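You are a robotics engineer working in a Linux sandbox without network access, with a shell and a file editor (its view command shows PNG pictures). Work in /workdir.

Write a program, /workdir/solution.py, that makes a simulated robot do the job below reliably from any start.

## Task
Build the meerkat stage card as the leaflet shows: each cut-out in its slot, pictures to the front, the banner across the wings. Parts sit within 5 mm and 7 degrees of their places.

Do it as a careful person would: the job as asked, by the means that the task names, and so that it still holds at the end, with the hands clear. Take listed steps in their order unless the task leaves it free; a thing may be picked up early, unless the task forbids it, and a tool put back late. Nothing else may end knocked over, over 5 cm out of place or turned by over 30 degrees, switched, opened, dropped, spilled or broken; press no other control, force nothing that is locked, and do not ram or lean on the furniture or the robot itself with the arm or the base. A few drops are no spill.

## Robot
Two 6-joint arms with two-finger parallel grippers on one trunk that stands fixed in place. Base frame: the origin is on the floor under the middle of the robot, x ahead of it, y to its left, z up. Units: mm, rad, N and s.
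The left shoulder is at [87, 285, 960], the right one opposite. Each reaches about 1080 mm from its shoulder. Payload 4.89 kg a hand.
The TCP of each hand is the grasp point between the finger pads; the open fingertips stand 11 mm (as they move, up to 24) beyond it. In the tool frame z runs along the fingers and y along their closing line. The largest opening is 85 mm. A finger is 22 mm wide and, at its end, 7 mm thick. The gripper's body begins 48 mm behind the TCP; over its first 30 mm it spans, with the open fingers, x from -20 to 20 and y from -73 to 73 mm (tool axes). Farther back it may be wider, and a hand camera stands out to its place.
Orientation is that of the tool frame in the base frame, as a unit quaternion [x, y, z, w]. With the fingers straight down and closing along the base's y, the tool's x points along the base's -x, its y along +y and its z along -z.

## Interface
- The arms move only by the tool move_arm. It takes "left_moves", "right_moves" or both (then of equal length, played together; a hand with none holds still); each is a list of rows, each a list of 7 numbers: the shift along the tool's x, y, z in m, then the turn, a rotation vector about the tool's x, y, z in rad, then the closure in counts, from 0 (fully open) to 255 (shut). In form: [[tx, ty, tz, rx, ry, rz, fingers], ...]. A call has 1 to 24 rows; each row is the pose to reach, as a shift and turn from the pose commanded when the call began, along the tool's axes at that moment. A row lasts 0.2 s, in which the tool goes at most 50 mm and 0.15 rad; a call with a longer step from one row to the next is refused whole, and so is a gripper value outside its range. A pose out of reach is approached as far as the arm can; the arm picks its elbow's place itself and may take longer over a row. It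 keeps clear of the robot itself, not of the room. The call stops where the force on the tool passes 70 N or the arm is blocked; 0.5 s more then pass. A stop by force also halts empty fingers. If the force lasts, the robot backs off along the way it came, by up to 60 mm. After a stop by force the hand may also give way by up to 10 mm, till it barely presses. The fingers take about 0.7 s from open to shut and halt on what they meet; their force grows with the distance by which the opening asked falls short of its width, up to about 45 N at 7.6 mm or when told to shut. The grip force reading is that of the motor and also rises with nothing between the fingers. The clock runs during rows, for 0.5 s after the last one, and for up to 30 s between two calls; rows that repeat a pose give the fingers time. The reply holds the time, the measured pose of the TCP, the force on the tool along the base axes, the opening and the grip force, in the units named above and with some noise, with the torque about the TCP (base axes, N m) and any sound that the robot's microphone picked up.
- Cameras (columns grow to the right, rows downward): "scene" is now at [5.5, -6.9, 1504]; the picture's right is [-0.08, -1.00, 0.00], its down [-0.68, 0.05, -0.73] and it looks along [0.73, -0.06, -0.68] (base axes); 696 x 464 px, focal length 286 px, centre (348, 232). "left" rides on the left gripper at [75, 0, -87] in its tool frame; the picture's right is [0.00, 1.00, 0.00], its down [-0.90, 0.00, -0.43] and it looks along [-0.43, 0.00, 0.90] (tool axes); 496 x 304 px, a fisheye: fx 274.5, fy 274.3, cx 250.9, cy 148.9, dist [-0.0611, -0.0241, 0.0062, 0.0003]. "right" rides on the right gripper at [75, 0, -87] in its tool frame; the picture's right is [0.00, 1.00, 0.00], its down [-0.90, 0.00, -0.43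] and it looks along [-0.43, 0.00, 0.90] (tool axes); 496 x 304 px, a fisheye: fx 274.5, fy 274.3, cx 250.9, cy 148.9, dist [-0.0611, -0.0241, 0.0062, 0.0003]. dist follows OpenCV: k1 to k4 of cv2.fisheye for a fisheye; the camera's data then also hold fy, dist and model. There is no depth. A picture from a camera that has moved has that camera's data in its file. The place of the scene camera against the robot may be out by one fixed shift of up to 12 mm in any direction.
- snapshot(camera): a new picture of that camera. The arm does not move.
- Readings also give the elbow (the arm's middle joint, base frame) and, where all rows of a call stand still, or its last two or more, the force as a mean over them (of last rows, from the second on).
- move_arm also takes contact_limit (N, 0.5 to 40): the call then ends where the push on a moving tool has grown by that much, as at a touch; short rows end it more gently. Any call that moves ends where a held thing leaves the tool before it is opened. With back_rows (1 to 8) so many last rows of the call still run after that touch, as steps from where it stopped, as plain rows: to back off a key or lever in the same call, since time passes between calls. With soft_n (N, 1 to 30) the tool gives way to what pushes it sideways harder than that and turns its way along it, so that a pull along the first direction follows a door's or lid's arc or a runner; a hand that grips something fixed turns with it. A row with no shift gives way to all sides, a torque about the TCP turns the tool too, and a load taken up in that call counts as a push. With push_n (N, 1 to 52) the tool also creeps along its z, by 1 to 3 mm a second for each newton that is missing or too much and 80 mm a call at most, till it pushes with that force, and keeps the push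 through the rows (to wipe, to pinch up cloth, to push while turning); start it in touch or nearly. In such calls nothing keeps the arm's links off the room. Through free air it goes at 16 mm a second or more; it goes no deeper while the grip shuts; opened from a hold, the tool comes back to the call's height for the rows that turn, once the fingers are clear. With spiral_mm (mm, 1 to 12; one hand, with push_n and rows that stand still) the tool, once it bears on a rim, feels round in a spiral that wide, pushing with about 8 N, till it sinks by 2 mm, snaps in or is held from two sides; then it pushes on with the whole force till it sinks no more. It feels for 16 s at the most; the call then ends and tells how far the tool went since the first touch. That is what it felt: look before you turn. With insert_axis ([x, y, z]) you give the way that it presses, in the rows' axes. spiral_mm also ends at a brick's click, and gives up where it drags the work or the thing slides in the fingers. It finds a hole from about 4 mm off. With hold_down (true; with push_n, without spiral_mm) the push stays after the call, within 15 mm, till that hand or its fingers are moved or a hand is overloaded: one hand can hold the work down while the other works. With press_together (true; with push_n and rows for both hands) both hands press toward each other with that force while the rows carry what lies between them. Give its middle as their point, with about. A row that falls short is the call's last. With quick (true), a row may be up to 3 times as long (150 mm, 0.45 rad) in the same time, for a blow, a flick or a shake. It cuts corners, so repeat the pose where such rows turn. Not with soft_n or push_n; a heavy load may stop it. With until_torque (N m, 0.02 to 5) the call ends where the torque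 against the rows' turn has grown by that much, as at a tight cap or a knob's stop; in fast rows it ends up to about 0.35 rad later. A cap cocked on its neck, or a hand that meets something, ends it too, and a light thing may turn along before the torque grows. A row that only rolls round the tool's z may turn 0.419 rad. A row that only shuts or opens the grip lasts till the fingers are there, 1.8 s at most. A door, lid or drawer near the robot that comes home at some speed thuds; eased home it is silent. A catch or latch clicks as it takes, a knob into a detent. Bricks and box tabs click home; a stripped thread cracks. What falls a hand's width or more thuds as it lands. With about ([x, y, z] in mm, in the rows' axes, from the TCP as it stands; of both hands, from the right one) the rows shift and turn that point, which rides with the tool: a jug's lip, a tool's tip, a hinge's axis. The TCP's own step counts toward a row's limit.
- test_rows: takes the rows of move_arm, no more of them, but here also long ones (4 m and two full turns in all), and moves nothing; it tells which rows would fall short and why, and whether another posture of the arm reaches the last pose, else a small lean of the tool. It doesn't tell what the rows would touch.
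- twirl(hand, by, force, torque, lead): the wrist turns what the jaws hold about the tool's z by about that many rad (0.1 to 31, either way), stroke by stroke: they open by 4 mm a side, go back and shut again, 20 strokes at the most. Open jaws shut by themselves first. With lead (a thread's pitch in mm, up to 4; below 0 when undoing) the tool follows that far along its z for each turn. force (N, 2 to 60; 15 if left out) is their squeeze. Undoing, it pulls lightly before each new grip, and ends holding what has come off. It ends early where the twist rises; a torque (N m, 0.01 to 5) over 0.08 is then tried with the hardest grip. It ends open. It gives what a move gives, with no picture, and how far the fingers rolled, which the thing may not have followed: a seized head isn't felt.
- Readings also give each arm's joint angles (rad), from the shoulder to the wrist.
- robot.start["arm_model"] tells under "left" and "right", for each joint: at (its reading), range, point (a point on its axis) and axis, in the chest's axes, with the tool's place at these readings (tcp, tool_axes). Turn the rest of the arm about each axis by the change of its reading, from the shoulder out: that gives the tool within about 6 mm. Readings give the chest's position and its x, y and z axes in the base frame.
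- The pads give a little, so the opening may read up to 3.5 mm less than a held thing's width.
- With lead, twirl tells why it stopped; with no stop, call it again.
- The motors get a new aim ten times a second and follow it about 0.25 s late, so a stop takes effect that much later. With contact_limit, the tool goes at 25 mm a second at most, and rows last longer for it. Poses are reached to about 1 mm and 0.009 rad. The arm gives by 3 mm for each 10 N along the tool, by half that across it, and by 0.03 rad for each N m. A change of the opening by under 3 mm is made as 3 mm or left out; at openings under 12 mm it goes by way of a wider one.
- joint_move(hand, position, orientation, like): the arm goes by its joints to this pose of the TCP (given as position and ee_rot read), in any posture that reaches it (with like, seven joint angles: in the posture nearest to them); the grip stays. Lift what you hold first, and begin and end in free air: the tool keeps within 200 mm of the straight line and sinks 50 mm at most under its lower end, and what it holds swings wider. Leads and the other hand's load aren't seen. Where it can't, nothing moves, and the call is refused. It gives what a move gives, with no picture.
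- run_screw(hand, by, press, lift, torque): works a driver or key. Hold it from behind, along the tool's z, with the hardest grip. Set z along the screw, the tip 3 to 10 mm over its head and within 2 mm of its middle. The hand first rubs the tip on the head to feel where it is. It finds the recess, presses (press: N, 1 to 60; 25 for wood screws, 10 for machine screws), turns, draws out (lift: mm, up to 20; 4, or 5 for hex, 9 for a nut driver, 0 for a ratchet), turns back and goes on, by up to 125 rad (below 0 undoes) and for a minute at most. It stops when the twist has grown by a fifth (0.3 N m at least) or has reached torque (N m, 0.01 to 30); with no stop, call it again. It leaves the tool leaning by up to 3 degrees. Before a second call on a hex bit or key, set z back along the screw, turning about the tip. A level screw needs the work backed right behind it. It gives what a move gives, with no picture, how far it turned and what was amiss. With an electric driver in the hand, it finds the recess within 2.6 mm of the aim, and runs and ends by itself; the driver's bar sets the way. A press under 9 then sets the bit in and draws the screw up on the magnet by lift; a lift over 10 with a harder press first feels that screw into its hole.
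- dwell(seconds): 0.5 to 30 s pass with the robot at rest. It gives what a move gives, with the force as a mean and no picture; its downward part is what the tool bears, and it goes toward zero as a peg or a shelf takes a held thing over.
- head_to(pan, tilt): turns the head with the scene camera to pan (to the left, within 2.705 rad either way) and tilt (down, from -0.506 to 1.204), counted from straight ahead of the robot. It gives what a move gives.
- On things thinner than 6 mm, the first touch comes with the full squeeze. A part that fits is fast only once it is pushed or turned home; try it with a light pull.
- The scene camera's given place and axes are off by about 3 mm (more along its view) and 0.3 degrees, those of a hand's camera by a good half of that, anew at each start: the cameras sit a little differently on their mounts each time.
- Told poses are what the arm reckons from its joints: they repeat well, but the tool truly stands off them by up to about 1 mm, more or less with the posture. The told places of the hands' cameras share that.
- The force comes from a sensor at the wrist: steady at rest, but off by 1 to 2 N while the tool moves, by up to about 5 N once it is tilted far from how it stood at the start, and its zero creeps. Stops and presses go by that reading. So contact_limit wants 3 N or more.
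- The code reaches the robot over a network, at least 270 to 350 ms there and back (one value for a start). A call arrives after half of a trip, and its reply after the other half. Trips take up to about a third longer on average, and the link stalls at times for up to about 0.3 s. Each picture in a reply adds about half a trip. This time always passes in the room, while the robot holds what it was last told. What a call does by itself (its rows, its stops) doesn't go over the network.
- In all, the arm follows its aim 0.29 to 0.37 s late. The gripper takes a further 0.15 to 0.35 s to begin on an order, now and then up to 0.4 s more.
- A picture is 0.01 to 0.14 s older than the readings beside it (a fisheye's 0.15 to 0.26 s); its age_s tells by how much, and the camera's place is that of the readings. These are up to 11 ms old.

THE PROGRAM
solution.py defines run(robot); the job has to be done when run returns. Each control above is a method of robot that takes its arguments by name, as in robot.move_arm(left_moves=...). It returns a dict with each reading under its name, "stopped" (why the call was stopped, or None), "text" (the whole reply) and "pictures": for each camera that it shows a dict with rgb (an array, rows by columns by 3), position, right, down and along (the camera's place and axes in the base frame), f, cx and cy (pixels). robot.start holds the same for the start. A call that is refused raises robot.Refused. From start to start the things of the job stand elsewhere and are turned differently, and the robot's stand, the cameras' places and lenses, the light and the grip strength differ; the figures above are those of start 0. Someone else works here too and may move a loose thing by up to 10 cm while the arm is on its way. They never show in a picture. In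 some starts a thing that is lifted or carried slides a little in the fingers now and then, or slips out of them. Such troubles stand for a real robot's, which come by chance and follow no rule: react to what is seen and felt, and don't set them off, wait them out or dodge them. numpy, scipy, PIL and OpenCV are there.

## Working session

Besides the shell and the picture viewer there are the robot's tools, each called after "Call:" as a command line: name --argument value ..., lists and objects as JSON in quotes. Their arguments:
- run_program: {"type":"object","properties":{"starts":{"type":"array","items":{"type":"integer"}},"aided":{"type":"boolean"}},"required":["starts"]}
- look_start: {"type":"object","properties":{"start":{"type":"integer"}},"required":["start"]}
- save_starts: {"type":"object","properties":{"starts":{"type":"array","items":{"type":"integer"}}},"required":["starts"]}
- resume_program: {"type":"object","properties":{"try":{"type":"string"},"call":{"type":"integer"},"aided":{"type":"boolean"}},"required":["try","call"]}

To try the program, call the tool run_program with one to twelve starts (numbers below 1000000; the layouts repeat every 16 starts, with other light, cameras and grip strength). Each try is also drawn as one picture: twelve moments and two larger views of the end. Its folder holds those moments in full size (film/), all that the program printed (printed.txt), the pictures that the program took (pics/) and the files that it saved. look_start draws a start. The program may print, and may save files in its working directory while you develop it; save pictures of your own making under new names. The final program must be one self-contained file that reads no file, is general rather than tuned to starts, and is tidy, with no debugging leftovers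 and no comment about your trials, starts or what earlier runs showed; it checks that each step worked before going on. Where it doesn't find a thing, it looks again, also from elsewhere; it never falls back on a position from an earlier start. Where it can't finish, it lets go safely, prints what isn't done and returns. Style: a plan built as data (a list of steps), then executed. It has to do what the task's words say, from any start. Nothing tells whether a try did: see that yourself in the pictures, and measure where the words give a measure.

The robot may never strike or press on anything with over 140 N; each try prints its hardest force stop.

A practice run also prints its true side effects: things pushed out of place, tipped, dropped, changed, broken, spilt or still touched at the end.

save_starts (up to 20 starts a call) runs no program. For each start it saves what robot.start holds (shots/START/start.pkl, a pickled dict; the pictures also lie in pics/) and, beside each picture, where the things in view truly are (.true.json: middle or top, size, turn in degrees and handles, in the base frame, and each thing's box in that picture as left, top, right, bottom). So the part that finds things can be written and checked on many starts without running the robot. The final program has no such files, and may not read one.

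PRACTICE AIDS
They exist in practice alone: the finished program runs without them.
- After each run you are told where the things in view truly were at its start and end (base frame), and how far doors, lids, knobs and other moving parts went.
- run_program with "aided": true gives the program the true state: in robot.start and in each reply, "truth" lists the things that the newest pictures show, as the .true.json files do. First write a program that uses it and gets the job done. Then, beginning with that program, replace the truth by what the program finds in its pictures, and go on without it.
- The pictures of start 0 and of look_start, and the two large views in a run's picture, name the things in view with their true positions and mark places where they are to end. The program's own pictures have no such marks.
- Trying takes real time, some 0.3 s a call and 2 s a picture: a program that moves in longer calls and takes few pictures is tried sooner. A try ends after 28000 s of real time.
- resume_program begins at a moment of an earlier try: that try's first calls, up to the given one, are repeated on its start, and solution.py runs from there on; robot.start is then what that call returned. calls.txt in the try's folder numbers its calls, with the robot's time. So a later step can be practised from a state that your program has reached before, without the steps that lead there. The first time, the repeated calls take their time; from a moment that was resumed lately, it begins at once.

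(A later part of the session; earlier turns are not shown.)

```bash
cd /workdir && cat src/d_arm.py src/e_stage.py
```

```text
# --------------------------------------------------------------------- arms

class Trouble(Exception):
    """Something did not go as planned."""


class NoWay(Trouble):
    """A move was not begun, for want of room or reach."""


def distance(a, b):
    return np.linalg.norm(a[:3, 3] - b[:3, 3])


class Arm:
    def __init__(self, robot, side):
        self.robot, self.side = robot, side
        self.outward = 1 if side == "left" else -1
        self.links = Linkage(robot.start, side)
        self.reach, self.base = self.links.reach, self.links.base
        self.rest = pose(self.base + (500, 30 * self.outward, 90), FINGERS_DOWN)
        self.mount = np.eye(4)          # the camera's true pose against its told one
        self.offset = np.zeros(3)       # makes its positions agree with the other arm's
        self.white = PLINTH_TINT        # how this camera sees the plinth's top
        self.opening = WIDE
        self.part = None
        self._read(robot.start)

    def _read(self, reply):
        axes = Rotation.from_quat(reply[f"{self.side}_ee_rot"]).as_matrix()
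        self.tool = pose(reply[f"{self.side}_position"] + self.offset, axes)
        self.force = np.array(reply[f"{self.side}_force"])
        self.gap = reply[f"{self.side}_finger_gap"]

    def play(self, poses, **options):
        """Goes through the poses, one a row.  Tells whether a contact_limit ended it."""
        closure = 255 * (1 - self.opening / WIDE)
        for first in range(0, len(poses), 24):
            batch = poses[first:first + 24]
            steps = [inverse(self.tool) @ goal for goal in batch]
            rows = [np.hstack([step[:3, 3] / 1000, turn_of(step), closure]).tolist() for step in steps]
            try:
                reply = self.robot.move_arm(**{f"{self.side}_moves": rows}, **options)
            except self.robot.Refused as refusal:
                raise Trouble(f"a move of the {self.side} arm was refused: {refusal}") from None
            self._read(reply)
            DEV.moved(self, batch, options, reply)  #DEV
            if self.part and self.gap < THICKNESS / 2:
                part = self.part
                part.lose(self.tool @ inverse(part.hold.grip))
                raise Trouble(f"the {part.name} slipped out of the fingers")
            if reply["stopped"] and options:
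                return True
            if reply["stopped"] or distance(self.tool, batch[-1]) > 8:
                raise Trouble(f"the {self.side} arm did not get through: {reply['stopped'] or 'it fell short'}")
        return False

    def go(self, *goals, stride=35.0, **options):
        """Goes along straight lines, with a short rest at each corner."""
        poses, start = [], self.tool
        for goal in goals:
            poses += line(start, goal, np.clip(distance(start, goal) / 3, min(stride, 4), stride)) + [goal]
            start = goal
        return self.play(poses + [start], **options)

    def nudge(self, way, rows=1):
        self.play([pose(way * (k + 1) / rows) @ self.tool for k in range(rows)] + [pose(way) @ self.tool] * 2)

    def set_opening(self, opening):
        if opening != self.opening:
            self.opening = opening
            self.play([self.tool])

    def within_reach(self, tool):
        """The pose, drawn toward the shoulder as far as is needed."""
        inward = (self.base - tool[:3, 3]) * (1, 1, 0)
        for share in np.arange(0, 0.5, 0.01):
            if self.reach(pose(share * inward) @ tool) > 20:
                break
        return pose(share * inward) @ tool


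@dataclass(eq=False)
class Hold:
    arm: Arm
    grip: np.ndarray        # the tool's pose in the card's frame
    merit: float = 0.0
    width: float = THICKNESS
    vantages: list = field(default_factory=list)     # the poses from which the other hand has looked at it

    @property
    def by_edges(self):
        return self.width > THICKNESS


@dataclass(eq=False)
class Part:
    name: str
    card: Card
    place: np.ndarray           # its frame in the plinth's, once it is set up
    home: np.ndarray = None     # its frame in the rack
    frame: np.ndarray = None    # where it is while it is neither held nor set up, if known
    lost_at: np.ndarray = None  # its middle when it was last known
    hold: Hold = None
    fallen: bool = False
    set_up: bool = False

    @property
    def depth(self):
        """How far it goes into its slot; the banner's notches and those of the wings add up."""
        return TAB_DEPTH if self.card.shape.tab else TAB_DEPTH + WING_NOTCH

    @property
    def lift(self):
        return self.depth + HOVER

    def leave(self, frame):
        if self.hold:
            self.hold.arm.part = None
        self.hold, self.frame, self.fallen = None, frame, False

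    def take(self, hold):
        self.leave(None)
        self.hold, hold.arm.part = hold, self

    def lose(self, frame):
        self.leave(None)
        self.lost_at = apply(frame, self.card.middle)


# ------------------------------------------------ what is known, and planning

HOVER = 16.0            # a card is drawn clear of a slot, and held over one, by this much
LEAST_ROOM = 2.5        # between the hand and anything else, at a slot
AMPLE_ROOM = 7.0
RUN_UP = 45.0           # the last stretch to a card that is not in a slot is straight along the fingers
TRAVEL_ROOMS = (14.0, 7.0, 3.0)
ARM_GIRTH = 100.0       # the middles of the two arms stay this far apart
NARROW_HAND = hand_boxes(NARROW)


class Stage:
    """Where everything is, and the ways of the hands among it."""

    def __init__(self, robot):
        self.robot = robot
        self.arms = [Arm(robot, "left"), Arm(robot, "right")]
        self.parts = [Part(name, CARDS[name], upright(*place, angle)) for name, place, angle in LEAFLET]
        self.plinth = None
        self.level = -np.inf        # the height of the plinth's and the racks' tops
        self.racks = []
        self.watcher = None         # the arm whose camera looks at the card that the other one holds

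    def other(self, arm):
        return self.arms[arm is self.arms[0]]

    def goal(self, part):
        return self.plinth @ part.place

    def where(self, part):
        if part.hold:
            return part.hold.arm.tool @ inverse(part.hold.grip)
        return self.goal(part) if part.set_up else part.frame

    def cloud(self, without=(), hands=()):
        """Points all over the cut-outs and these hands."""
        clouds = [apply(self.where(part), part.card.cloud) for part in self.parts
                  if part not in without and self.where(part) is not None]
        clouds += [hand_cloud(arm.tool, arm.gap) for arm in hands]
        return np.vstack([NOTHING] + clouds)

    def boards(self):
        return zip([self.plinth, *self.racks], [PLINTH_SIZE, *RACK_SIZES])

    def ground(self, points):
        """The height of the board, the table or the leaflet's top under each point."""
        def over(frame, size):
            return (np.abs(apply(inverse(frame), points)[:, :2]) < np.divide(size, 2)).all(1)

        width, height, behind = BACKDROP
        on_board = np.any([over(*board) for board in self.boards()], 0)
        at_leaflet = over(self.plinth @ shift(0, PLINTH_SIZE[1] / 2 + behind + 200), (width, 400))
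        return self.level - BOARD_HEIGHT * ~on_board + height * at_leaflet

    def board_points(self, inset=0.0):
        """Points all over the boards, this far inside them."""
        points = []
        for frame, size in self.boards():
            size = np.subtract(size, 2 * inset)
            rim, _ = edge_points(rectangle(*size), 5)
            points += [apply(frame, group) for group in (lattice(*size) - inset * UP, flat(rim, -7), flat(rim, -13))]
        return np.vstack(points)

    def surroundings(self, part):
        """Points over everything but the table that a hand may meet near this part."""
        width, height, behind = BACKDROP
        leaflet = self.plinth @ upright(0, PLINTH_SIZE[1] / 2 + behind, height / 2 - BOARD_HEIGHT)
        return np.vstack([self.cloud([part]), self.board_points(), apply(leaflet, lattice(width, height))])

    def look(self, arm):
        picture = self.robot.snapshot(camera=arm.side)["pictures"][arm.side]
        DEV.looked(self, arm, picture)  #DEV
        view = View(picture, arm.mount, arm.white, self.cloud(self.parts, self.arms))
        view.frame = pose(arm.offset) @ view.frame
        return view

    # Ways

    def elbow_room(self, arm, tool, other_tool):
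        spines = arm.links.spine(tool), self.other(arm).links.spine(other_tool)
        return np.linalg.norm(spines[0][:, None] - spines[1], axis=2).min() - ARM_GIRTH

    def route(self, arm, goal):
        """The corners of the shortest free way among those that rise and draw back at either end."""
        cloud = self.cloud([arm.part], [self.other(arm)])
        bodies = [(np.eye(4), hand_boxes(max(arm.opening, arm.gap)))]
        if arm.part:
            bodies.append((inverse(arm.part.hold.grip), arm.part.card.box))

        def room_at(tool):
            return min([clearance(tool @ frame, boxes, cloud, self.level) for frame, boxes in bodies]
                       + [self.elbow_room(arm, tool, self.other(arm).tool)])

        def free(a, b):
            """Near the ends of the way, the room may dwindle to what there is."""
            return np.allclose(a, b) or arm.reach(b) > 1 and all(
                arm.reach(tool) > 1 and room_at(tool) >= min(
                    [wanted] + [room + 0.12 * distance(tool, end) for end, room in ends])
                for tool in line(a, b, 12))

        def exits(tool):
            for out in [lifted(tool, rise) for rise in (30, 70, 130)] + [tool @ shift(n=-50), tool]:
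                if free(tool, out):
                    yield [tool, out]
                    for back in (pose((-130, 0, 0)) @ out, pose((-130, 0, 70)) @ out):
                        if free(out, back):
                            yield [tool, out, back]

        ends = [(arm.tool, min(1.5, room_at(arm.tool) - 1.5)), (goal, 1.5)]
        for wanted in TRAVEL_ROOMS:
            if free(arm.tool, goal):
                return [goal]
            routes = [out + back[::-1] for out, back in product(exits(arm.tool), exits(goal))]
            for corners in sorted(routes, key=lambda route: sum(map(distance, route, route[1:]))):
                if all(map(free, corners, corners[1:])):
                    return [b for a, b in zip(corners, corners[1:]) if not np.allclose(a, b)]
        raise NoWay(f"the {arm.side} hand has no free way")

    def travel(self, arm, goal):
        arm.go(*self.route(arm, goal))

    def park(self, arm):
        if distance(arm.tool, arm.rest) > 20:
            self.travel(arm, arm.rest)

    # Holds

    def working_room(self, part, hold, frames, cloud):
        """The hand's least room as it comes down to the card at each of these frames."""
        if hold.by_edges and frames:
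            return 0
        tools = [lifted(frame @ hold.grip, height) for height in np.linspace(0, part.lift, 4) for frame in frames]
        room = min([AMPLE_ROOM] + [2 + hold.arm.reach(tool) / 5 for tool in tools[::-1][:len(frames)]])
        for tool in tools:
            if room >= LEAST_ROOM:
                room = min(room, clearance(tool, NARROW_HAND, cloud, self.level))
        return room

    def serving(self, part, holds, frames, only_best=False):
        """Those of the holds that work at these frames, with less merit where they are cramped."""
        cloud, found = self.cloud([part]), []
        for hold in holds:
            if only_best and any(other.merit >= hold.merit for other in found):
                break
            room = self.working_room(part, hold, frames, cloud)
            if room >= LEAST_ROOM:
                found.append(Hold(hold.arm, hold.grip, hold.merit - 0.5 * (AMPLE_ROOM - room), hold.width))
        return sorted(found, key=lambda hold: -hold.merit)

    def all_holds(self, part, arms):
        return [Hold(arm, grip, merit) for merit, grip, _ in part.card.grips for arm in arms]

    def meeting(self, part, giver, taker):
        """The card's frame for a hand-over before the plinth, or None if these holds can't meet."""
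        left, right = sorted((giver, taker), key=lambda hold: -hold.arm.outward)
        a, b = left.grip[:3, 2], right.grip[:3, 2]
        pads = [apply(hold.grip, (0, 0, 14)) for hold in (giver, taker)]
        if giver.arm is taker.arm or not -0.45 < a @ b < 0.55 or np.linalg.norm(pads[0] - pads[1]) < 26:
            return None
        axes = Rotation.align_vectors([(0, -1, -1), (0, 1, -1)], [a, b])[0].as_matrix()
        middle = apply(self.plinth, (0, -PLINTH_SIZE[1] / 2 - 30, 125))
        frame = pose(middle - axes @ np.mean(pads, 0), axes)
        if frame[0, 2] > 0.5 or min(hold.arm.reach(frame @ hold.grip) for hold in (giver, taker)) < 15:
            return None
        hand = hand_cloud(giver.grip, giver.arm.gap if giver is part.hold else giver.width + PLAY)
        return frame if clearance(taker.grip, NARROW_HAND, hand) > 4.5 else None

    def best_hold(self, part, holds, frames=()):
        """Of the holds that work at these frames, the best that works at the part's place too,
        else the best from which the part can be handed on to such a hold."""
        goal = self.goal(part)
        direct = self.serving(part, holds, [*frames, goal], only_best=True)
        if direct:
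            return direct[0]
        pairs = product(self.serving(part, holds, frames), self.serving(part, self.all_holds(part, self.arms), [goal]))
        for first, second in sorted(pairs, key=lambda pair: -pair[0].merit - pair[1].merit):
            if self.meeting(part, first, second) is not None:
                return first
        raise NoWay(f"there is no way to bring the {part.name} to its place")

    def rescue_hold(self, part):
        """A hold on a fallen part, for which the hand has room."""
        cloud = self.surroundings(part)
        cloud = cloud[np.linalg.norm(cloud - apply(part.frame, part.card.middle), axis=1) < 300]

        def works(hold):
            tool, hand = part.frame @ hold.grip, hand_boxes(hold.width + PLAY)
            stations = [tool, tool @ shift(n=-20), lifted(tool, 25), lifted(tool, 60)]
            return (all(hold.arm.reach(station) > 15 for station in stations)
                    and all(clearance(station, hand, cloud, self.level - BOARD_HEIGHT) > LEAST_ROOM
                            for station in stations)
                    and clearance(tool @ shift(n=-RUN_UP), hand, cloud, self.level) > 4)

        holds = [Hold(arm, grip, merit - part.frame[2] @ grip[:, 2], width)
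                 for merit, grip, width in part.card.grips_all_round for arm in self.arms
                 if part.frame[2] @ grip[:, 2] < -0.25]
        holds = list(islice(filter(works, sorted(holds, key=lambda hold: -hold.merit)), 60))
        if not holds:
            raise NoWay(f"the fingers can't get at the {part.name} where it lies")
        with suppress(NoWay):
            return self.best_hold(part, holds)
        return holds[0]

    def watch_pose(self, arm, part, frame):
        """A free pose from which this hand's camera sees the card's face well; a new one for each try."""
        carrier = self.other(arm)
        stations = [carrier.tool, frame @ part.hold.grip]
        cloud = np.vstack([self.cloud()] + [hand_cloud(tool, NARROW) for tool in stations])
        blockers = self.cloud([part], [self.other(arm)])[::2]
        points = apply(self.where(part), flat(part.card.whole.points[::4], THICKNESS / 2))
        target = apply(frame, (0, min(25, part.card.high[1] / 2) + part.lift / 2, 0))
        choices = []
        for heading, elevation, span in product(range(-60, 61, 20), (20, 35, 50), (190, 230, 280, 340)):
            tool = looking_at(target, heading, elevation, span)
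            sight = (tool @ CAMERA)[:3, 2]
            facing = abs(sight @ frame[:3, 2]) / np.hypot(*sight[:2])
            cost = np.arccos(min(facing, 1)) + span / 250 + abs(elevation - 35) / 60 + heading * arm.outward / 600
            choices.append((cost + sum(distance(tool, old) < 60 for old in part.hold.vantages), tool))
        best, least = None, np.inf
        for cost, tool in sorted(choices, key=lambda choice: choice[0]):
            if (cost < least and arm.reach(tool) > 15
                    and min(self.elbow_room(arm, tool, station) for station in stations) > 16
                    and clearance(tool, hand_boxes(WIDE), cloud, self.level) > 16):
                cost += 2 * hidden((tool @ CAMERA)[:3, 3], points, blockers).mean()
                if cost < least:
                    best, least = tool, cost
        if best is None:
            raise NoWay(f"the {arm.side} hand can't get a look at the {part.name}")
        return best
```

```bash
cd /workdir && cat src/f_job.py
```

```text
# ------------------------------------------------------------ finding things

PLINTH_SPREAD = (5, 5, 1, 3, 3, 20)
IN_PLANE_SPREAD = (5, 5, 0.3, 0, 0, 50)
FREE_SPREAD = (3, 3, 3, 80, 80, 80)
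HEADROOM = 145.0        # over the boards, for a hand that passes over things not yet found
ROUND_VIEWS = [(0, 42), (-40, 50), (-115, 68), (0, 80), (115, 68), (40, 50)]       # heading, elevation
SEARCH_SHIFTS = [(0, 0), (-90, 0), (0, 110), (0, -110), (90, 0)]


class Finder(Stage):
    """Learns from pictures where things are."""

    def find_boards(self):
        """Finds the plinth and the racks with the head's camera."""
        for arm in self.arms:
            self.park(arm)
        for pan, tilt in ((0, 0.75), (0.35, 0.75), (-0.35, 0.75), (0, 1.0), (0, 0.5)):
            self.robot.head_to(pan=pan, tilt=tilt)
            self.robot.dwell(seconds=0.5)
            views = [View(self.robot.snapshot(camera="scene")["pictures"]["scene"], white=PLINTH_TINT)]
            ahead = shift(angle=-np.pi / 2)
            sweep = Sweep(views, ahead, (-550, 350), (550, 1250), 5, np.arange(560, 941, 20))
            guess = sweep.best(BARE_PLINTH, degrees(40, 5))
            plinth, _ = fit(views, BARE_PLINTH, guess.frame, (10, 10, 20, 0, 0, 50), (3, 2, 1.5))
            sweep = Sweep(views, plinth.frame, (-700, -400), (700, 400), 4)
            racks = [sweep.best(pattern, degrees(40, 2.5)) for pattern in RACKS]
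            DEV.say("boards", plinth.score, plinth.frame[:3, 3], [(r.score, r.frame[:3, 3]) for r in racks])  #DEV
            if plinth.score > 0.6 and min(rack.score for rack in racks) > 0.45:
                self.plinth, self.level = plinth.frame, plinth.frame[2, 3]
                self.racks = [rack.frame for rack in racks]
                return
        raise Trouble("the plinth and the racks are not in sight")

    def tour(self, arm, poses):
        """Views from those of the poses that the hand can get to."""
        self.park(self.other(arm))
        views = []
        for tool in poses:
            lowest = clearance(tool, hand_boxes(WIDE), NOTHING, self.level + HEADROOM)
            with suppress(NoWay):
                self.travel(arm, arm.within_reach(lifted(tool, max(0, -lowest))))
                arm.set_opening(WIDE)
                views.append(self.look(arm))
        if len(views) < 3:
            raise NoWay(f"the {arm.side} hand can't get enough views")
        return views

    def nearest_arm(self, point):
        return min(self.arms, key=lambda arm: np.linalg.norm(arm.base - point))

    def calibrate(self, arm):
        """Learns how the hand's camera sits on its mount, from views of the plinth."""
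        stations = ((0, 20, 0, 45), (0, 0, 0, 65), (0, -20, -90, 65), (50, -20, -60, 42),
                    (60, -60, -90, 85), (0, -30, 90, 65), (90, -40, 30, 60))
        views = self.tour(arm, [
            looking_at(apply(self.plinth, (u * -arm.outward, v, 0)), heading * arm.outward, elevation, 270)
            for u, v, heading, elevation in stations])
        guess = search_near(views[:2], BARE_PLINTH, self.plinth, 40, degrees(6, 1), 2, np.arange(-30, 31, 3))
        plinth, _ = fit(views, PLINTH, guess.frame, (5, 5, 5, 0, 0, 20), (6, 4))
        plinth, mount = fit(views, PLINTH, plinth.frame, (5, 5, 5, 1, 1, 20), (4, 3, 2, 1.5), (1.5, 1.5, 2, 3, 3, 3))
        DEV.say("calibration", arm.side, guess.score, plinth.score, DEV.diff(levelled(self.plinth), plinth.frame), plinth.frame[:3, 3], DEV.diff(np.eye(4), mount))  #DEV
        if plinth.score < 0.6:
            self.find_boards()
            raise Trouble(f"the {arm.side} camera doesn't show the plinth where it was expected")
        if arm is self.arms[0]:
            self.plinth, self.level = levelled(plinth.frame), plinth.frame[2, 3]
            self.racks = [levelled(rack, self.level) for rack in self.racks]
        else:
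            arm.offset = self.plinth[:3, 3] - plinth.frame[:3, 3]
            arm.tool = pose(arm.offset) @ arm.tool
        top = views[1].pixels(apply(plinth.frame, flat(PLINTH.inner)))
        arm.mount, arm.white = mount, tint_of(np.median(views[1].colours(top[None])[0], 0))

    # Cut-outs in the racks

    def scan_rack(self, index, step_back):
        """Pictures a rack from the front and the sides, and draws the views onto its upright planes."""
        rack, (width, depth) = self.racks[index], RACK_SIZES[index]
        views = self.tour(self.nearest_arm(rack[:3, 3]), [
            looking_at(apply(rack, (0, 70 - depth / 2 - step_back, 30)), heading, elevation, 300)
            for heading, elevation in ((-25, 40), (0, 33), (25, 40), (0, 50))])
        guess = search_near(views, RACKS[index], rack, 30, degrees(4, 1), 2.5)
        rack = self.racks[index] = fit(views, RACKS[index], guess.frame, (5, 5, 0, 0, 0, 20))[0].frame
        return views, Sweep(views, rack @ upright(0, 0), (-width / 2 - 16, -6), (width / 2 + 16, 128), 2,
                            np.arange(5 - depth / 2, depth / 2 - 5, 2.5))

    def find_in_racks(self, step_back):
        scans = [self.scan_rack(index, step_back) for index in range(len(self.racks))]
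        for (_, sweep), part in product(scans, self.parts):
            if part.home is not None:
                sweep.forget(part.card.standing, part.home)
        for part in (part for part in self.parts if part.home is None):
            pattern = part.card.standing
            guess, views, sweep = max(((sweep.best(pattern, rows=(0, 0)), views, sweep) for views, sweep in scans),
                                      key=lambda entry: entry[0].score)
            match, _ = fit(views, pattern, guess.frame, (3, 0.4, 3, 3, 3, 2), (3, 2, 1.5))
            DEV.say("found", part.name, guess.score, match.score, match.frame[:3, 3])  #DEV
            if guess.score > 0.45 and match.score > 0.55:
                part.home = part.frame = match.frame
                sweep.forget(pattern, part.home)

    def find_parts(self):
        """Finds the cut-outs in the racks, and gives like ones the nearer of their places."""
        for step_back in (0, -60, 50):
            self.find_in_racks(step_back)
            missing = [part.name for part in self.parts if part.home is None]
            if not missing:
                break
        else:
            raise Trouble(f"not found in the racks: {', '.join(missing)}")
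        for a, b in zip(self.parts, self.parts[1:]):
            if a.name == b.name and (a.home - b.home)[:3, 3] @ (self.goal(a) - self.goal(b))[:3, 3] < 0:
                a.home, b.home = a.frame, b.frame = b.home, a.home

    # The plinth and the card at hand

    def plinth_in(self, view):
        """The plinth's frame as this view has it; the plinth is loose and may have shifted."""
        guess, cards = levelled(self.plinth, self.level), self.cloud()
        pattern = plinth_pattern([entry for entry, part in zip(LEAFLET, self.parts) if not part.set_up])
        match, _ = fit([view], pattern, guess, PLINTH_SPREAD, (5, 3, 1.5), blockers=cards)
        DEV.say("plinth", match.score, DEV.diff(guess, match.frame))  #DEV
        DEV.keep(f"{DEV.calls:03}_plinth", (view, [p.set_up for p in self.parts], guess, match.frame, cards))  #DEV
        if match.score < 0.55:
            guess = search_near([view], BARE_PLINTH, guess, 120, degrees(30, 1.5), 2, tint_weight=0.3).frame
            other, _ = fit([view], pattern, guess, PLINTH_SPREAD, blockers=apply(guess @ inverse(self.plinth), cards))
            match = max(match, other, key=lambda match: match.score)
            DEV.say("plinth again", other.score, DEV.diff(self.plinth, other.frame))  #DEV
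        if match.score < 0.45:
            raise Trouble("the plinth is not in sight")
        return match.frame

    def look_at_plinth(self, arm):
        """A view whose camera is placed by the plinth that it shows."""
        view = self.look(arm)
        view.frame = self.plinth @ inverse(self.plinth_in(view)) @ view.frame
        return view

    def card_in(self, views, part, pattern, frame, spread=IN_PLANE_SPREAD):
        """Where the views have the card, which is near this frame and about in its plane."""
        guess = search_near(views, pattern, frame, 14, degrees(16, 2), 1.0)
        match, _ = fit(views, pattern, guess.frame, spread, (3, 2, 1.5), blockers=self.cloud([part]))
        DEV.say("card", part.name, guess.score, match.score, DEV.diff(frame, match.frame))  #DEV
        DEV.keep(f"{DEV.calls:03}_{part.name}", (views, part.name, frame, match.frame, self.plinth, self.cloud([part])))  #DEV
        return match

    def measure_grip(self, part, view):
        """Learns how the card sits in the fingers."""
        hold, frame = part.hold, self.where(part)
        if hold.by_edges:
            match = self.card_in([view], part, part.card.side_toward(view.frame, frame), frame, FREE_SPREAD)
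            moved = inverse(frame) @ match.frame
        else:
            match = self.card_in([view], part, part.card.whole, frame)
            moved = levelled(inverse(frame) @ match.frame, 0)
        if match.score < 0.4:
            raise Trouble(f"the {part.name} can't be made out in the fingers")
        hold.grip = inverse(moved) @ hold.grip

    def in_place(self, part, frame):
        error = inverse(self.goal(part)) @ frame
        return np.linalg.norm(error[:2, 3]) < 4 and abs(turn_of(error)[2]) < np.radians(5)

    # A cut-out that has been lost

    def look_round(self, spot, swing=0, span=270):
        spot = np.append(spot[:2], self.level)
        return self.tour(self.nearest_arm(spot), [
            looking_at(spot, heading + swing, elevation, span) for heading, elevation in ROUND_VIEWS])

    def find_in_slots(self, part, views):
        """Tells whether the part has dropped into its slot in the rack or in the plinth."""
        for frame in (part.home, self.goal(part)):
            frontal = [view for view in views if part.card.shows_face(view.frame, frame, 80)
                       and view.shows(view.pixels(apply(frame, part.card.middle)), 30)]
            if len(frontal) > 1:
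                match = self.card_in(frontal, part, part.card.standing, frame)
                if match.score > 0.65 and distance(match.frame, frame) < 8:
                    part.frame, part.set_up = match.frame, self.in_place(part, match.frame)
                    return True
        return False

    def fit_fallen(self, card, views, guess):
        """Fits the card's outline; one that lies all but flat on a board or the table is laid quite flat."""
        boards = self.board_points(5)
        blockers = np.vstack([self.cloud(), boards[np.linalg.norm(boards - apply(guess, card.middle), axis=1) < 130]])
        match, _ = fit(views, card.outline, guess, FREE_SPREAD, (3, 2, 1.5), blockers=blockers)
        normal, middle = match.frame[:3, 2] * np.sign(match.frame[2, 2]), apply(match.frame, card.middle)
        lying = self.ground(apply(match.frame, card.cloud)).max() + THICKNESS / 2
        if np.abs(apply(match.frame, card.cloud)[:, 2] - lying).max() < 3:
            laid = pose((*middle[:2], lying), turn(np.cross(normal, UP)) @ match.frame[:3, :3]) @ pose(-card.middle)
            match.frame = fit(views, card.outline, laid, (3, 3, 0, 0, 0, 50), (2, 1.5), blockers=blockers)[0].frame
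        return match

    def likeliest_frame(self, part, views, spot):
        """The frame of the card, lying in any way near the spot, that best explains what is new in the views."""
        card, known = part.card, [self.cloud(), apply(self.plinth, flat(PLINTH.points))]
        known += [apply(frame, flat(edge_points(rectangle(*size), 6)[0], height))
                  for frame, size in self.boards() for height in (0, -BOARD_HEIGHT)]
        known += [apply(other.home, flat([(u, 0) for u in np.arange(-0.5, 0.5, 0.04) * other.card.shape.tab]))
                  for other in self.parts]
        size = np.max(card.high - card.low)
        low = np.append(spot[:2] - 75 - 0.45 * size, self.level - BOARD_HEIGHT - 4)
        high = np.append(spot[:2] + 75 + 0.45 * size, self.level + min(size, 125) + 25)
        space = Space(views, card, low, high, np.vstack(known), self.board_points(5), self.ground)
        matches = [self.fit_fallen(card, views, guess) for guess in space.guesses()[:14]]
        best = max(matches, key=lambda match: space.support_of(match.frame) + 0.5 * match.score)
        DEV.say("!! guess", part.name, space.support_of(best.frame), best.score, apply(best.frame, card.middle), best.frame[2, :3])  #DEV
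        return best.frame

    def find(self, part):
        """Looks for a lost part: where it was last known, then all round."""
        if part.hold or part.frame is not None:
            return
        for arm in self.arms:
            if np.linalg.norm(arm.tool[:3, 3] - part.lost_at) < 200:
                with suppress(NoWay):
                    self.travel(arm, lifted(arm.tool, 50))
        for way in SEARCH_SHIFTS:
            spot = part.lost_at[:2] + way
            views = self.look_round(spot)
            DEV.keep(f"{DEV.calls:03}_search", (views, part.name, spot, self.plinth, self.racks, [(p.name, self.where(p), p.set_up, p.home) for p in self.parts], DEV.truth))  #DEV
            if self.find_in_slots(part, views):
                return
            guess = self.likeliest_frame(part, views, spot)
            views = self.look_round(apply(guess, part.card.middle), 12, 230)
            match = self.fit_fallen(part.card, views, guess)
            DEV.say("!! second look", match.score, DEV.diff(guess, match.frame), DEV.true(part.name))  #DEV
            DEV.keep(f"{DEV.calls:03}_second", (views, part.name, match.frame, self.cloud(), DEV.truth))  #DEV
            if match.score > 0.55:
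                part.frame, part.fallen = match.frame, True
                return
        raise Trouble(f"the {part.name} is nowhere to be seen")


# -------------------------------------------------------- handling a cut-out

SLOT_STEPS = [1] * 2 + [-1] * 5 + [1] * 7 + [-1] * 9
WING_OFFSETS = [2.5, -2.5, 4, -4]


class Builder(Finder):
    """Moves the cut-outs."""

    def watch(self, part, frame):
        """Brings the free hand's camera before the card."""
        self.watcher = self.other(part.hold.arm)
        self.watcher.set_opening(WIDE)
        part.hold.vantages.append(self.watch_pose(self.watcher, part, frame))
        self.travel(self.watcher, part.hold.vantages[-1])

    def sink_beside(self, hold):
        """Lowers the poised fingertips past the card's edges, or onto what it lies on, with room to shut."""
        arm, poised = hold.arm, hold.arm.tool
        arm.go(poised @ shift(n=POISE + 5), stride=1.2, contact_limit=4)
        arm.nudge((tip_depth(hold.width + PLAY) - tip_depth(hold.width)) * arm.tool[:3, 2])
        hold.grip = hold.grip @ inverse(poised) @ arm.tool

    def grasp(self, part, hold, clear):
        """Goes from the pose clear of the card to the grip, and tells whether the fingers shut on it."""
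        arm = hold.arm
        arm.set_opening(hold.width + PLAY)
        self.travel(arm, clear)
        if not arm.go(self.where(part) @ hold.grip, stride=5, contact_limit=8):
            if hold.by_edges:
                self.sink_beside(hold)
            arm.set_opening(SHUT)
            if abs(arm.gap - hold.width) < (4.5 if hold.by_edges else 1.5):
                part.take(hold)
                return True
        arm.set_opening(hold.width + PLAY)
        arm.go(clear, stride=8)
        return False

    def take(self, part):
        """Draws the part from its slot, or picks it up where it has fallen."""
        if part.hold:
            return
        frame = part.frame
        if part.fallen:
            hold = self.rescue_hold(part)
            clear = frame @ hold.grip @ shift(n=-RUN_UP)
            rise = self.level + 2 * HOVER - apply(frame, part.card.cloud)[:, 2].min()
        else:
            nearest = self.nearest_arm(frame[:3, 3])
            hold = self.best_hold(part, self.all_holds(part, [nearest, self.other(nearest)]), [frame])
            clear, rise = lifted(frame @ hold.grip, part.lift), part.lift
        DEV.hold("take", part, hold)  #DEV
        self.park(self.other(hold.arm))
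        if not self.grasp(part, hold, clear):
            part.lose(frame)
            raise Trouble(f"the fingers missed the {part.name}")
        hold.arm.go(lifted(hold.arm.tool, max(rise, HOVER)), stride=6)

    def pass_on(self, part):
        """Hands the part over until a hand holds it so that it can be put in its place."""
        for _ in range(5):
            giver = part.hold
            if self.serving(part, [giver], [self.goal(part)]):
                return
            takers = [hold for hold in self.all_holds(part, [self.other(giver.arm)])
                      if self.meeting(part, giver, hold) is not None]
            taker = self.best_hold(part, takers)
            DEV.hold("pass", part, taker)  #DEV
            self.park(taker.arm)
            self.travel(giver.arm, self.meeting(part, giver, taker) @ giver.grip)
            if not giver.by_edges:
                self.watch(part, self.where(part))
            self.measure_grip(part, self.look(giver.arm if giver.by_edges else self.watcher))
            if clearance(taker.grip, NARROW_HAND, hand_cloud(giver.grip, giver.arm.gap)) < LEAST_ROOM:
                continue
            if not self.grasp(part, taker, self.where(part) @ taker.grip @ shift(n=-RUN_UP)):
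                raise Trouble(f"the {taker.arm.side} hand missed the {part.name}")
            giver.arm.set_opening(giver.width + PLAY)
            giver.arm.go(giver.arm.tool @ shift(n=-RUN_UP), stride=10)
            self.park(giver.arm)
        raise Trouble(f"no hand has a hold with which to place the {part.name}")

    def line_up(self, part):
        """Holds the part over its slot, as both hands' cameras see it."""
        for attempt in range(4):
            aim = self.goal(part) @ part.hold.grip
            self.travel(part.hold.arm, lifted(aim, part.lift))
            if not attempt:
                self.watch(part, self.goal(part))
            self.plinth = self.plinth_in(self.look(part.hold.arm))
            self.measure_grip(part, self.look_at_plinth(self.watcher))
            if distance(aim, self.goal(part) @ part.hold.grip) < 4:
                return
        raise Trouble(f"the {part.name} doesn't stay over its slot")

    def lower(self, arm, goal, force):
        """Sinks straight down till it meets this force, and tells the height left over the goal."""
        arm.go(lifted(arm.tool, goal[2, 3] - arm.tool[2, 3] - 1.5), stride=1.2, contact_limit=force)
        DEV.say("  lowered to", arm.tool[2, 3] - goal[2, 3], arm.force[2])  #DEV
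        return arm.tool[2, 3] - goal[2, 3]

    def feel_for_slot(self, arm, goal, normal):
        """If the tab lands on the rim, slides it to and fro under a light press; tells the height left."""
        unloaded = arm.force[2]
        height = self.lower(arm, goal, 3)
        for step in SLOT_STEPS:
            if height < TAB_DEPTH - 3.5:
                break
            arm.nudge(step * normal)
            if arm.force[2] - unloaded < 1.5:
                height = self.lower(arm, goal, 3)
        for force in (4, 6):
            if 2 < height < TAB_DEPTH - 3.5:
                height = self.lower(arm, goal, force)
        return height

    def feel_for_wings(self, arm, goal, along):
        """A wing may lean out of its notch's reach: tries the banner a little to either side."""
        height = self.lower(arm, goal, 3)
        for offset in WING_OFFSETS:
            if height < 2:
                break
            arm.go(pose(offset * along) @ lifted(goal, height + 2), stride=2)
            height = self.lower(arm, goal, 5)
        if height < 2 and distance(arm.tool, goal) > 2:
            arm.go(lifted(goal, height), stride=1.5)
        return height

    def insert(self, part):
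        arm, card = part.hold.arm, self.goal(part)
        goal = card @ part.hold.grip
        arm.go(lifted(goal, part.depth + 3), stride=5)
        if part.card.shape.tab:
            height = self.feel_for_slot(arm, goal, card[:3, 2])
        else:
            height = self.feel_for_wings(arm, goal, card[:3, 0])
        if height > 3:
            arm.go(lifted(arm.tool, part.lift - height), stride=5)
            raise Trouble(f"the {part.name} doesn't go into its slot")
        part.leave(card)
        arm.set_opening(NARROW)
        arm.go(lifted(arm.tool, part.lift), stride=8)

    def confirm(self, part):
        """Checks in a picture that the part stands in its place."""
        pattern = part.card.standing if part.card.shape.tab else part.card.whole
        match = self.card_in([self.look_at_plinth(self.watcher)], part, pattern, self.goal(part))
        if match.score < 0.4 or not self.in_place(part, match.frame):
            part.lose(self.goal(part))
            raise Trouble(f"the {part.name} doesn't stand in its place")
        part.set_up = True

    def put_down(self, part):
        """Lowers a held part onto the table before the plinth and lets go of it."""
        arm = part.hold.arm
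        roll = np.copysign(np.pi / 2, attitude(arm.tool)[2])
        above = pose(apply(self.plinth, (0, -PLINTH_SIZE[1] / 2 - 45, 160)), turn((0, 0, roll)) @ FINGERS_DOWN)
        self.travel(arm, above)
        down = above[2, 3] - tip_depth(arm.gap) - (self.level - BOARD_HEIGHT)
        arm.go(lifted(above, -down), stride=4, contact_limit=4)
        part.lose(self.where(part))
        arm.set_opening(min(WIDE, arm.gap + 3 * PLAY))
        arm.go(above, stride=10)

    def withdraw(self):
        for arm in sorted(self.arms, key=lambda arm: arm.tool[0, 3]):
            if not arm.part:
                self.park(arm)

    def recover(self, let_go):
        """After trouble with a part in hand, takes the free hand out of the way."""
        for part in (part for part in self.parts if part.hold):
            with suppress(Trouble):
                self.park(self.other(part.hold.arm))
                if let_go:
                    self.put_down(part)
```

```bash
cd /workdir && cat src/g_plan.py src/z_dev.py; cat dev/build.py dev/mk.py dev/fs.py dev/t10.py dev/res.py dev/ed.py dev/x_drop.py
```

```text
# ----------------------------------------------------------------- the plan

@dataclass
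class Step:
    aim: str
    actions: list       # each checks its own result and raises Trouble; all can be begun again
    tries: int = 3
    part: Part = None   # the step is over as soon as this part is set up


def make_plan(builder):
    handling = [builder.find, builder.take, builder.pass_on, builder.line_up, builder.insert, builder.confirm]
    return [
        Step("find the plinth and the racks", [builder.find_boards]),
        *[Step(f"calibrate the {arm.side} camera", [partial(builder.calibrate, arm)]) for arm in builder.arms],
        Step("find the cut-outs", [builder.find_parts], 2),
        *[Step(f"set up the {part.name}", [partial(action, part) for action in handling], 8, part)
          for part in builder.parts],
        Step("take the hands clear", [builder.withdraw]),
    ]


def carry_out(step, builder):
    """Tells whether the step got done within its tries."""
    troubles = []
    while len(troubles) < step.tries:
        try:
            for action in step.actions:
                if not (step.part and step.part.set_up):
                    action()
            return True
        except Trouble as trouble:
            print(f"{step.aim}: {trouble}")
            DEV.say("TROUBLE", trouble)  #DEV
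            troubles.append(str(trouble))
            builder.recover(let_go=troubles.count(troubles[-1]) % 3 == 0 or len(troubles) == step.tries)
    return False


def run(robot):
    robot = DEV.wrap(robot)  #DEV
    builder = Builder(robot)
    DEV.builder = builder  #DEV
    plan = make_plan(builder)
    for number, step in enumerate(plan):
        if not carry_out(step, builder):
            with suppress(Trouble):
                builder.withdraw()
            print("Not done:", "; ".join(step.aim for step in plan[number:]))
            return
    print("The stage card is built.")


import pickle, time
np.set_printoptions(precision=2, suppress=True, linewidth=220)
class DEV:
    log = []; t = 0; calls = 0; truth = None; pics = 0
    @staticmethod
    def say(*a):
        DEV.write('[%d %ds]' % (DEV.calls, DEV.t), *[round(float(x), 2) if isinstance(x, (float, np.floating)) else x for x in a])
    @staticmethod
    def write(*a):
        with open('dev.txt', 'a') as f: print(*a, file=f)
    @staticmethod
    def diff(a, b):
        d = inverse(a) @ b; return np.r_[d[:3, 3], turn_of(d) * 1000]
    @staticmethod
    def moved(arm, batch, options, reply):
        DEV.calls += 1; DEV.t = reply['t']
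        e = np.r_[arm.tool[:3, 3] - batch[-1][:3, 3], turn_of(arm.tool @ inverse(batch[-1])) * 1000]
        DEV.write('      mv', arm.side[0], len(batch), arm.tool[:3, 3].round(1), 'err', e.round(1), 'f', arm.force, 'gap', arm.gap, options or '', (reply['stopped'] or '')[:90],
                  *[l for l in reply['text'].split('\n') if 'sound' in l or 'short' in l])
    @staticmethod
    def looked(stage, arm, picture):
        DEV.calls += 1
    SPARE = ('sky',); SABOTAGE = 0.0; KEEP = ('search', 'second')
    @staticmethod
    def true(name):
        return [[v for k, v in x.items() if k not in ('box', 'name', 'size')] for x in (DEV.truth or []) if name.split()[0] in x['name']]
    @staticmethod
    def wrap(robot):
        rng = np.random.default_rng(int(np.asarray(robot.start['pictures']['scene']['rgb']).sum()))
        done = {}
        class W:
            def __getattr__(s, n): return getattr(robot, n)
            def snapshot(s, **k):
                r = robot.snapshot(**k); DEV.truth = r.get('truth'); return r
            def move_arm(s, **k):
                key = [n for n in k if n.endswith('_moves')][0]; rows = k[key]
                arm = DEV.builder.arms[key[0] == 'r']
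                if arm.part and len(k) == 1 and len(rows) > 6 and np.linalg.norm(rows[-1][:3]) > 0.07 and arm.part.name not in DEV.SPARE and not done.get(arm.part) and DEV.builder.other(arm).opening > 0 and rng.random() < DEV.SABOTAGE:
                    done[arm.part] = 1; n = rng.integers(3, len(rows)); rows = [list(r) for r in rows[:n]]
                    for r in rows[-2:]: r[6] = max(0, 255 * (1 - (arm.gap + 14) / 85))
                    robot.move_arm(**{key: rows}); DEV.say('!! sabotage', arm.part.name); DEV.calls += 1
                    return robot.move_arm(**{key: [[0, 0, 0, 0, 0, 0, 255]]})
                return robot.move_arm(**k)
        return W()
    @staticmethod
    def keep(name, thing):
        def plain(x):
            if isinstance(x, View): d = dict(vars(x)); d['image'] = np.uint8(d['image']); d['blockers'] = np.float32(d['blockers']); return ('view', d)
            if isinstance(x, (list, tuple)): return [plain(y) for y in x]
            return x
        pickle.dump(plain(thing), open('k_%s.pkl' % name.replace(' ', '_'), 'wb'))
    @staticmethod
    def hold(what, part, hold):
        g = hold.grip
        if part.fallen: DEV.say('!! rescue width', hold.width, 'fingers', (part.frame @ g)[:3, 2], 'tips', apply(g, (0, 0, 24)))
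        DEV.say('==', what, part.name, hold.arm.side, 'lean', round(np.degrees(np.arctan2(g[0, 2], -g[1, 2]))), 'tips', apply(g, (0, 0, 24))[:2].round(1), 'cam', np.sign(g[0, 0]), 'merit', hold.merit)
import glob,sys
final='--final' in sys.argv
t=''.join(open(f).read() for f in sorted(glob.glob('/workdir/src/*.py')) if not(final and 'z_dev' in f))
if final: t=''.join(l for l in t.splitlines(True) if not l.rstrip().endswith('#DEV'))
for a in sys.argv[1:]:
    if '=' in a and not final: t+='DEV.'+a+'\n'
open('/workdir/solution.py','w').write(t); compile(t,'solution.py','exec'); print(len(t.splitlines()),'lines')
# build solution.py with a custom run() appended
import sys,glob
t=''.join(open(f).read() for f in sorted(glob.glob('/workdir/src/*.py')))+'\n\n'+open(sys.argv[1]).read()
open('/workdir/solution.py','w').write(t); compile(t,'solution.py','exec')
# finder test set: list of cases with a Builder restored
exec(open('/workdir/dev/ld.py').read())
exec([l for l in open('/workdir/dev/dry.py') if l.startswith('NOM')][0])
class RB: start=pickle.load(open('/workdir/shots/0/start.pkl','rb'))
DEV.say=staticmethod(lambda *a:None); DEV.keep=staticmethod(lambda *a:None); DEV.write=staticmethod(lambda *a:None)
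def restore(pl,racks,parts):
    b=Builder(RB); b.plinth,b.racks,b.level=pl,racks,pl[2,3]; used={}
    for p,e in zip(b.parts,parts):
        p.frame,p.set_up=e[1],e[2]
        k=used[p.name]=used.get(p.name,-1)+1; x,y=NOM[p.name][k]
        p.home=e[3] if len(e)>3 else shift(x+pl[0,3]-820,y+pl[1,3],pl[2,3],-np.pi/2)@upright(0,0)
    for a in b.arms: a.tool=a.rest
    return b
KEY={'sky':'sky','high dune':'high','low dune':'low dune','trotting meerkat':'trott','standing meerkat':'standing','meerkat pup':'pup'}
def truth_of(tr,name,spot):
    c=[x for x in (tr or []) if KEY.get(name,name) in x['name']]
    if not c: return None
    x=min(c,key=lambda x:np.linalg.norm(np.array(list(x.values())[1][:2])-spot[:2])); return x
def cases(pats=('016*/k_drop*','01[89]*/k_*_search','0[2-9]*/k_*_search'),every=False):
    seen=set()
    for pat in pats:
        for f in sorted(glob.glob('/workdir/runs/%s.pkl'%pat)):
            run=f.split('/')[3]; key=f.split('/k_')[1][:-4]; d=kept(run,key)
            if 'drop' in key:
                views,k,lost,pl,racks,parts,tr=d; name=parts[k][0]; spot=lost[:2,3]
            else:
                views,name,spot,pl,racks,parts,tr=d; k=[i for i,e in enumerate(parts) if e[0]==name and e[1] is None][0]
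            b=restore(pl,racks,parts); t=truth_of(tr,name,spot)
            if t is not None:
                m=np.array(t['centre']); 
                if np.linalg.norm(m[:2]-b.parts[k].home[:2,3])<5 or np.linalg.norm(m[:2]-b.goal(b.parts[k])[:2,3])<5: continue
                sig=(run,name,tuple(np.round(m/12)))
                if sig in seen and not every: continue
                seen.add(sig)
            yield run[:3]+'_'+run[9:]+'_'+key[:3].replace('dro',key[4:]),b,b.parts[k],views,spot,t
exec(open('/workdir/dev/fs.py').read())
w=int(sys.argv[1]); only=sys.argv[2:]; last=[None]
DEV.say=staticmethod(lambda *a: last.__setitem__(0,a)); out={}
for i,(tag,b,part,views,spot,t) in enumerate(cases()):
    if i%2!=w or (only and not any(o in tag or o in part.name for o in only)): continue
    if np.linalg.norm(spot-t['centre'][:2])>100: spot=(spot+2*np.array(t['centre'][:2]))/3
    t0=time.time(); fr=b.likeliest_frame(part,views,spot); a=last[0]; out[tag]=fr
    e=np.linalg.norm(apply(fr,part.card.middle)-t['centre']); tilt=np.degrees(np.arccos(fr[2,1]))
    print(tag,part.name[:8],'OK' if e<4 and abs(tilt-t['tilt'])<9 else 'BAD e%.0f t%.0f'%(e,tilt),'%.2f %.2f'%(a[2],a[3]),'flat' if abs(fr[2,2])>.9999 else '','%.0fs'%(time.time()-t0),end=' | ',flush=True)
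pickle.dump(out,open('/workdir/dev/found%d.pkl'%w,'wb'))
# summary of a run: python3 dev/res.py 014
import sys,glob,re
for d in sorted(glob.glob('/workdir/runs/%s_*'%sys.argv[1])):
    print('#',d.split('/')[-1])
    try: L=open(d+'/dev.txt').read().split('\n')
    except: continue
    line=''
    for l in L:
        if '== ' in l:
            m=re.search(r'\[(\d+) .*== (\w+) (.*) (left|right) lean (\S+) .*merit (\S+)',l)
            if m: line+='\n  %s %s %s %s %s m%s:'%(m[1],m[2],m[3][:9],m[4][0],m[5],m[6])
            else: line+='\n  '+l[:150]
        elif 'lowered' in l: line+=' v%.0f'%float(l.split()[-2])
        elif '] card' in l:
            m=re.search(r'(\S+) (\S+) \[([^\]]*)\]$',l); x=[float(t) for t in m[3].split()]; line+=' (%s %.1f %.1f %.0f)'%(m[2],x[0],x[1],x[5])
        elif 'TROUBLE' in l or 'again' in l or '!!' in l: line+=' **'+l[:170]
        elif ' mv ' in l and ('sound' in l or 'short' in l): line+=' <'+l[l.index('gap'):][:170]+'>'
    print(line)
def sub(path,*pairs):
    path='/workdir/src/'+path
    s=open(path).read()
    for a,b in zip(pairs[::2],pairs[1::2]):
        assert s.count(a)==1,(path,a,s.count(a)); s=s.replace(a,b)
    open(path,'w').write(s)
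def run(robot):
    b=Builder(robot); b.find_boards()
    for arm in b.arms: b.calibrate(arm)
    b.find_parts()
    seed=int(abs(robot.start['right_position'][0]*10))+int(abs(robot.start['left_position'][1]*10)); rng=np.random.default_rng(seed)
    skip=rng.integers(0,3)
    for k,part in enumerate(b.parts):
        try:
            b.take(part)
            if k%3!=skip:
                for a in (b.pass_on,b.line_up,b.insert,b.confirm): a(part)
                continue
            arm=part.hold.arm
            goal=lifted(b.goal(part)@part.hold.grip,part.lift)
            if arm.reach(goal)<5: goal=arm.within_reach(lifted(goal,60))
            poses=[]; s=arm.tool
            for c in b.route(arm,goal): poses+=line(s,c,35); s=c
            n=rng.integers(0,len(poses)); poses=poses[max(0,n-20):n+1] if n<=20 else poses[:21]
            rows=[np.hstack([(inverse(arm.tool)@g)[:3,3]/1000,turn_of(inverse(arm.tool)@g),255 if j<len(poses)-2 else 200]).tolist() for j,g in enumerate(poses)]
            rep=robot.move_arm(**{arm.side+'_moves':rows}); arm._read(rep)
            lost=b.where(part); part.leave(None); arm.opening=SHUT; arm.set_opening(NARROW)
            arm.go(lifted(arm.tool,80))
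            spot=np.array([lost[0,3],lost[1,3],b.level])
            arm=min(b.arms,key=lambda a:np.linalg.norm(a.base-spot))
            b.park(b.other(arm)); arm.set_opening(WIDE)
            views=b.tour(arm,[looking_at(spot,h,e,270) for h,e in ((0,50),(-60,58),(-110,72),(0,82),(110,72),(60,58))],145)
            tr=robot.snapshot(camera=arm.side).get('truth')
            DEV.keep('drop%02d'%k,(views,k,lost,b.plinth,b.racks,[(p.name,b.where(p),p.set_up) for p in b.parts],tr))
        except Trouble as t:
            DEV.say('TROUBLE',t)
            if part.hold: break
    b.withdraw()
```

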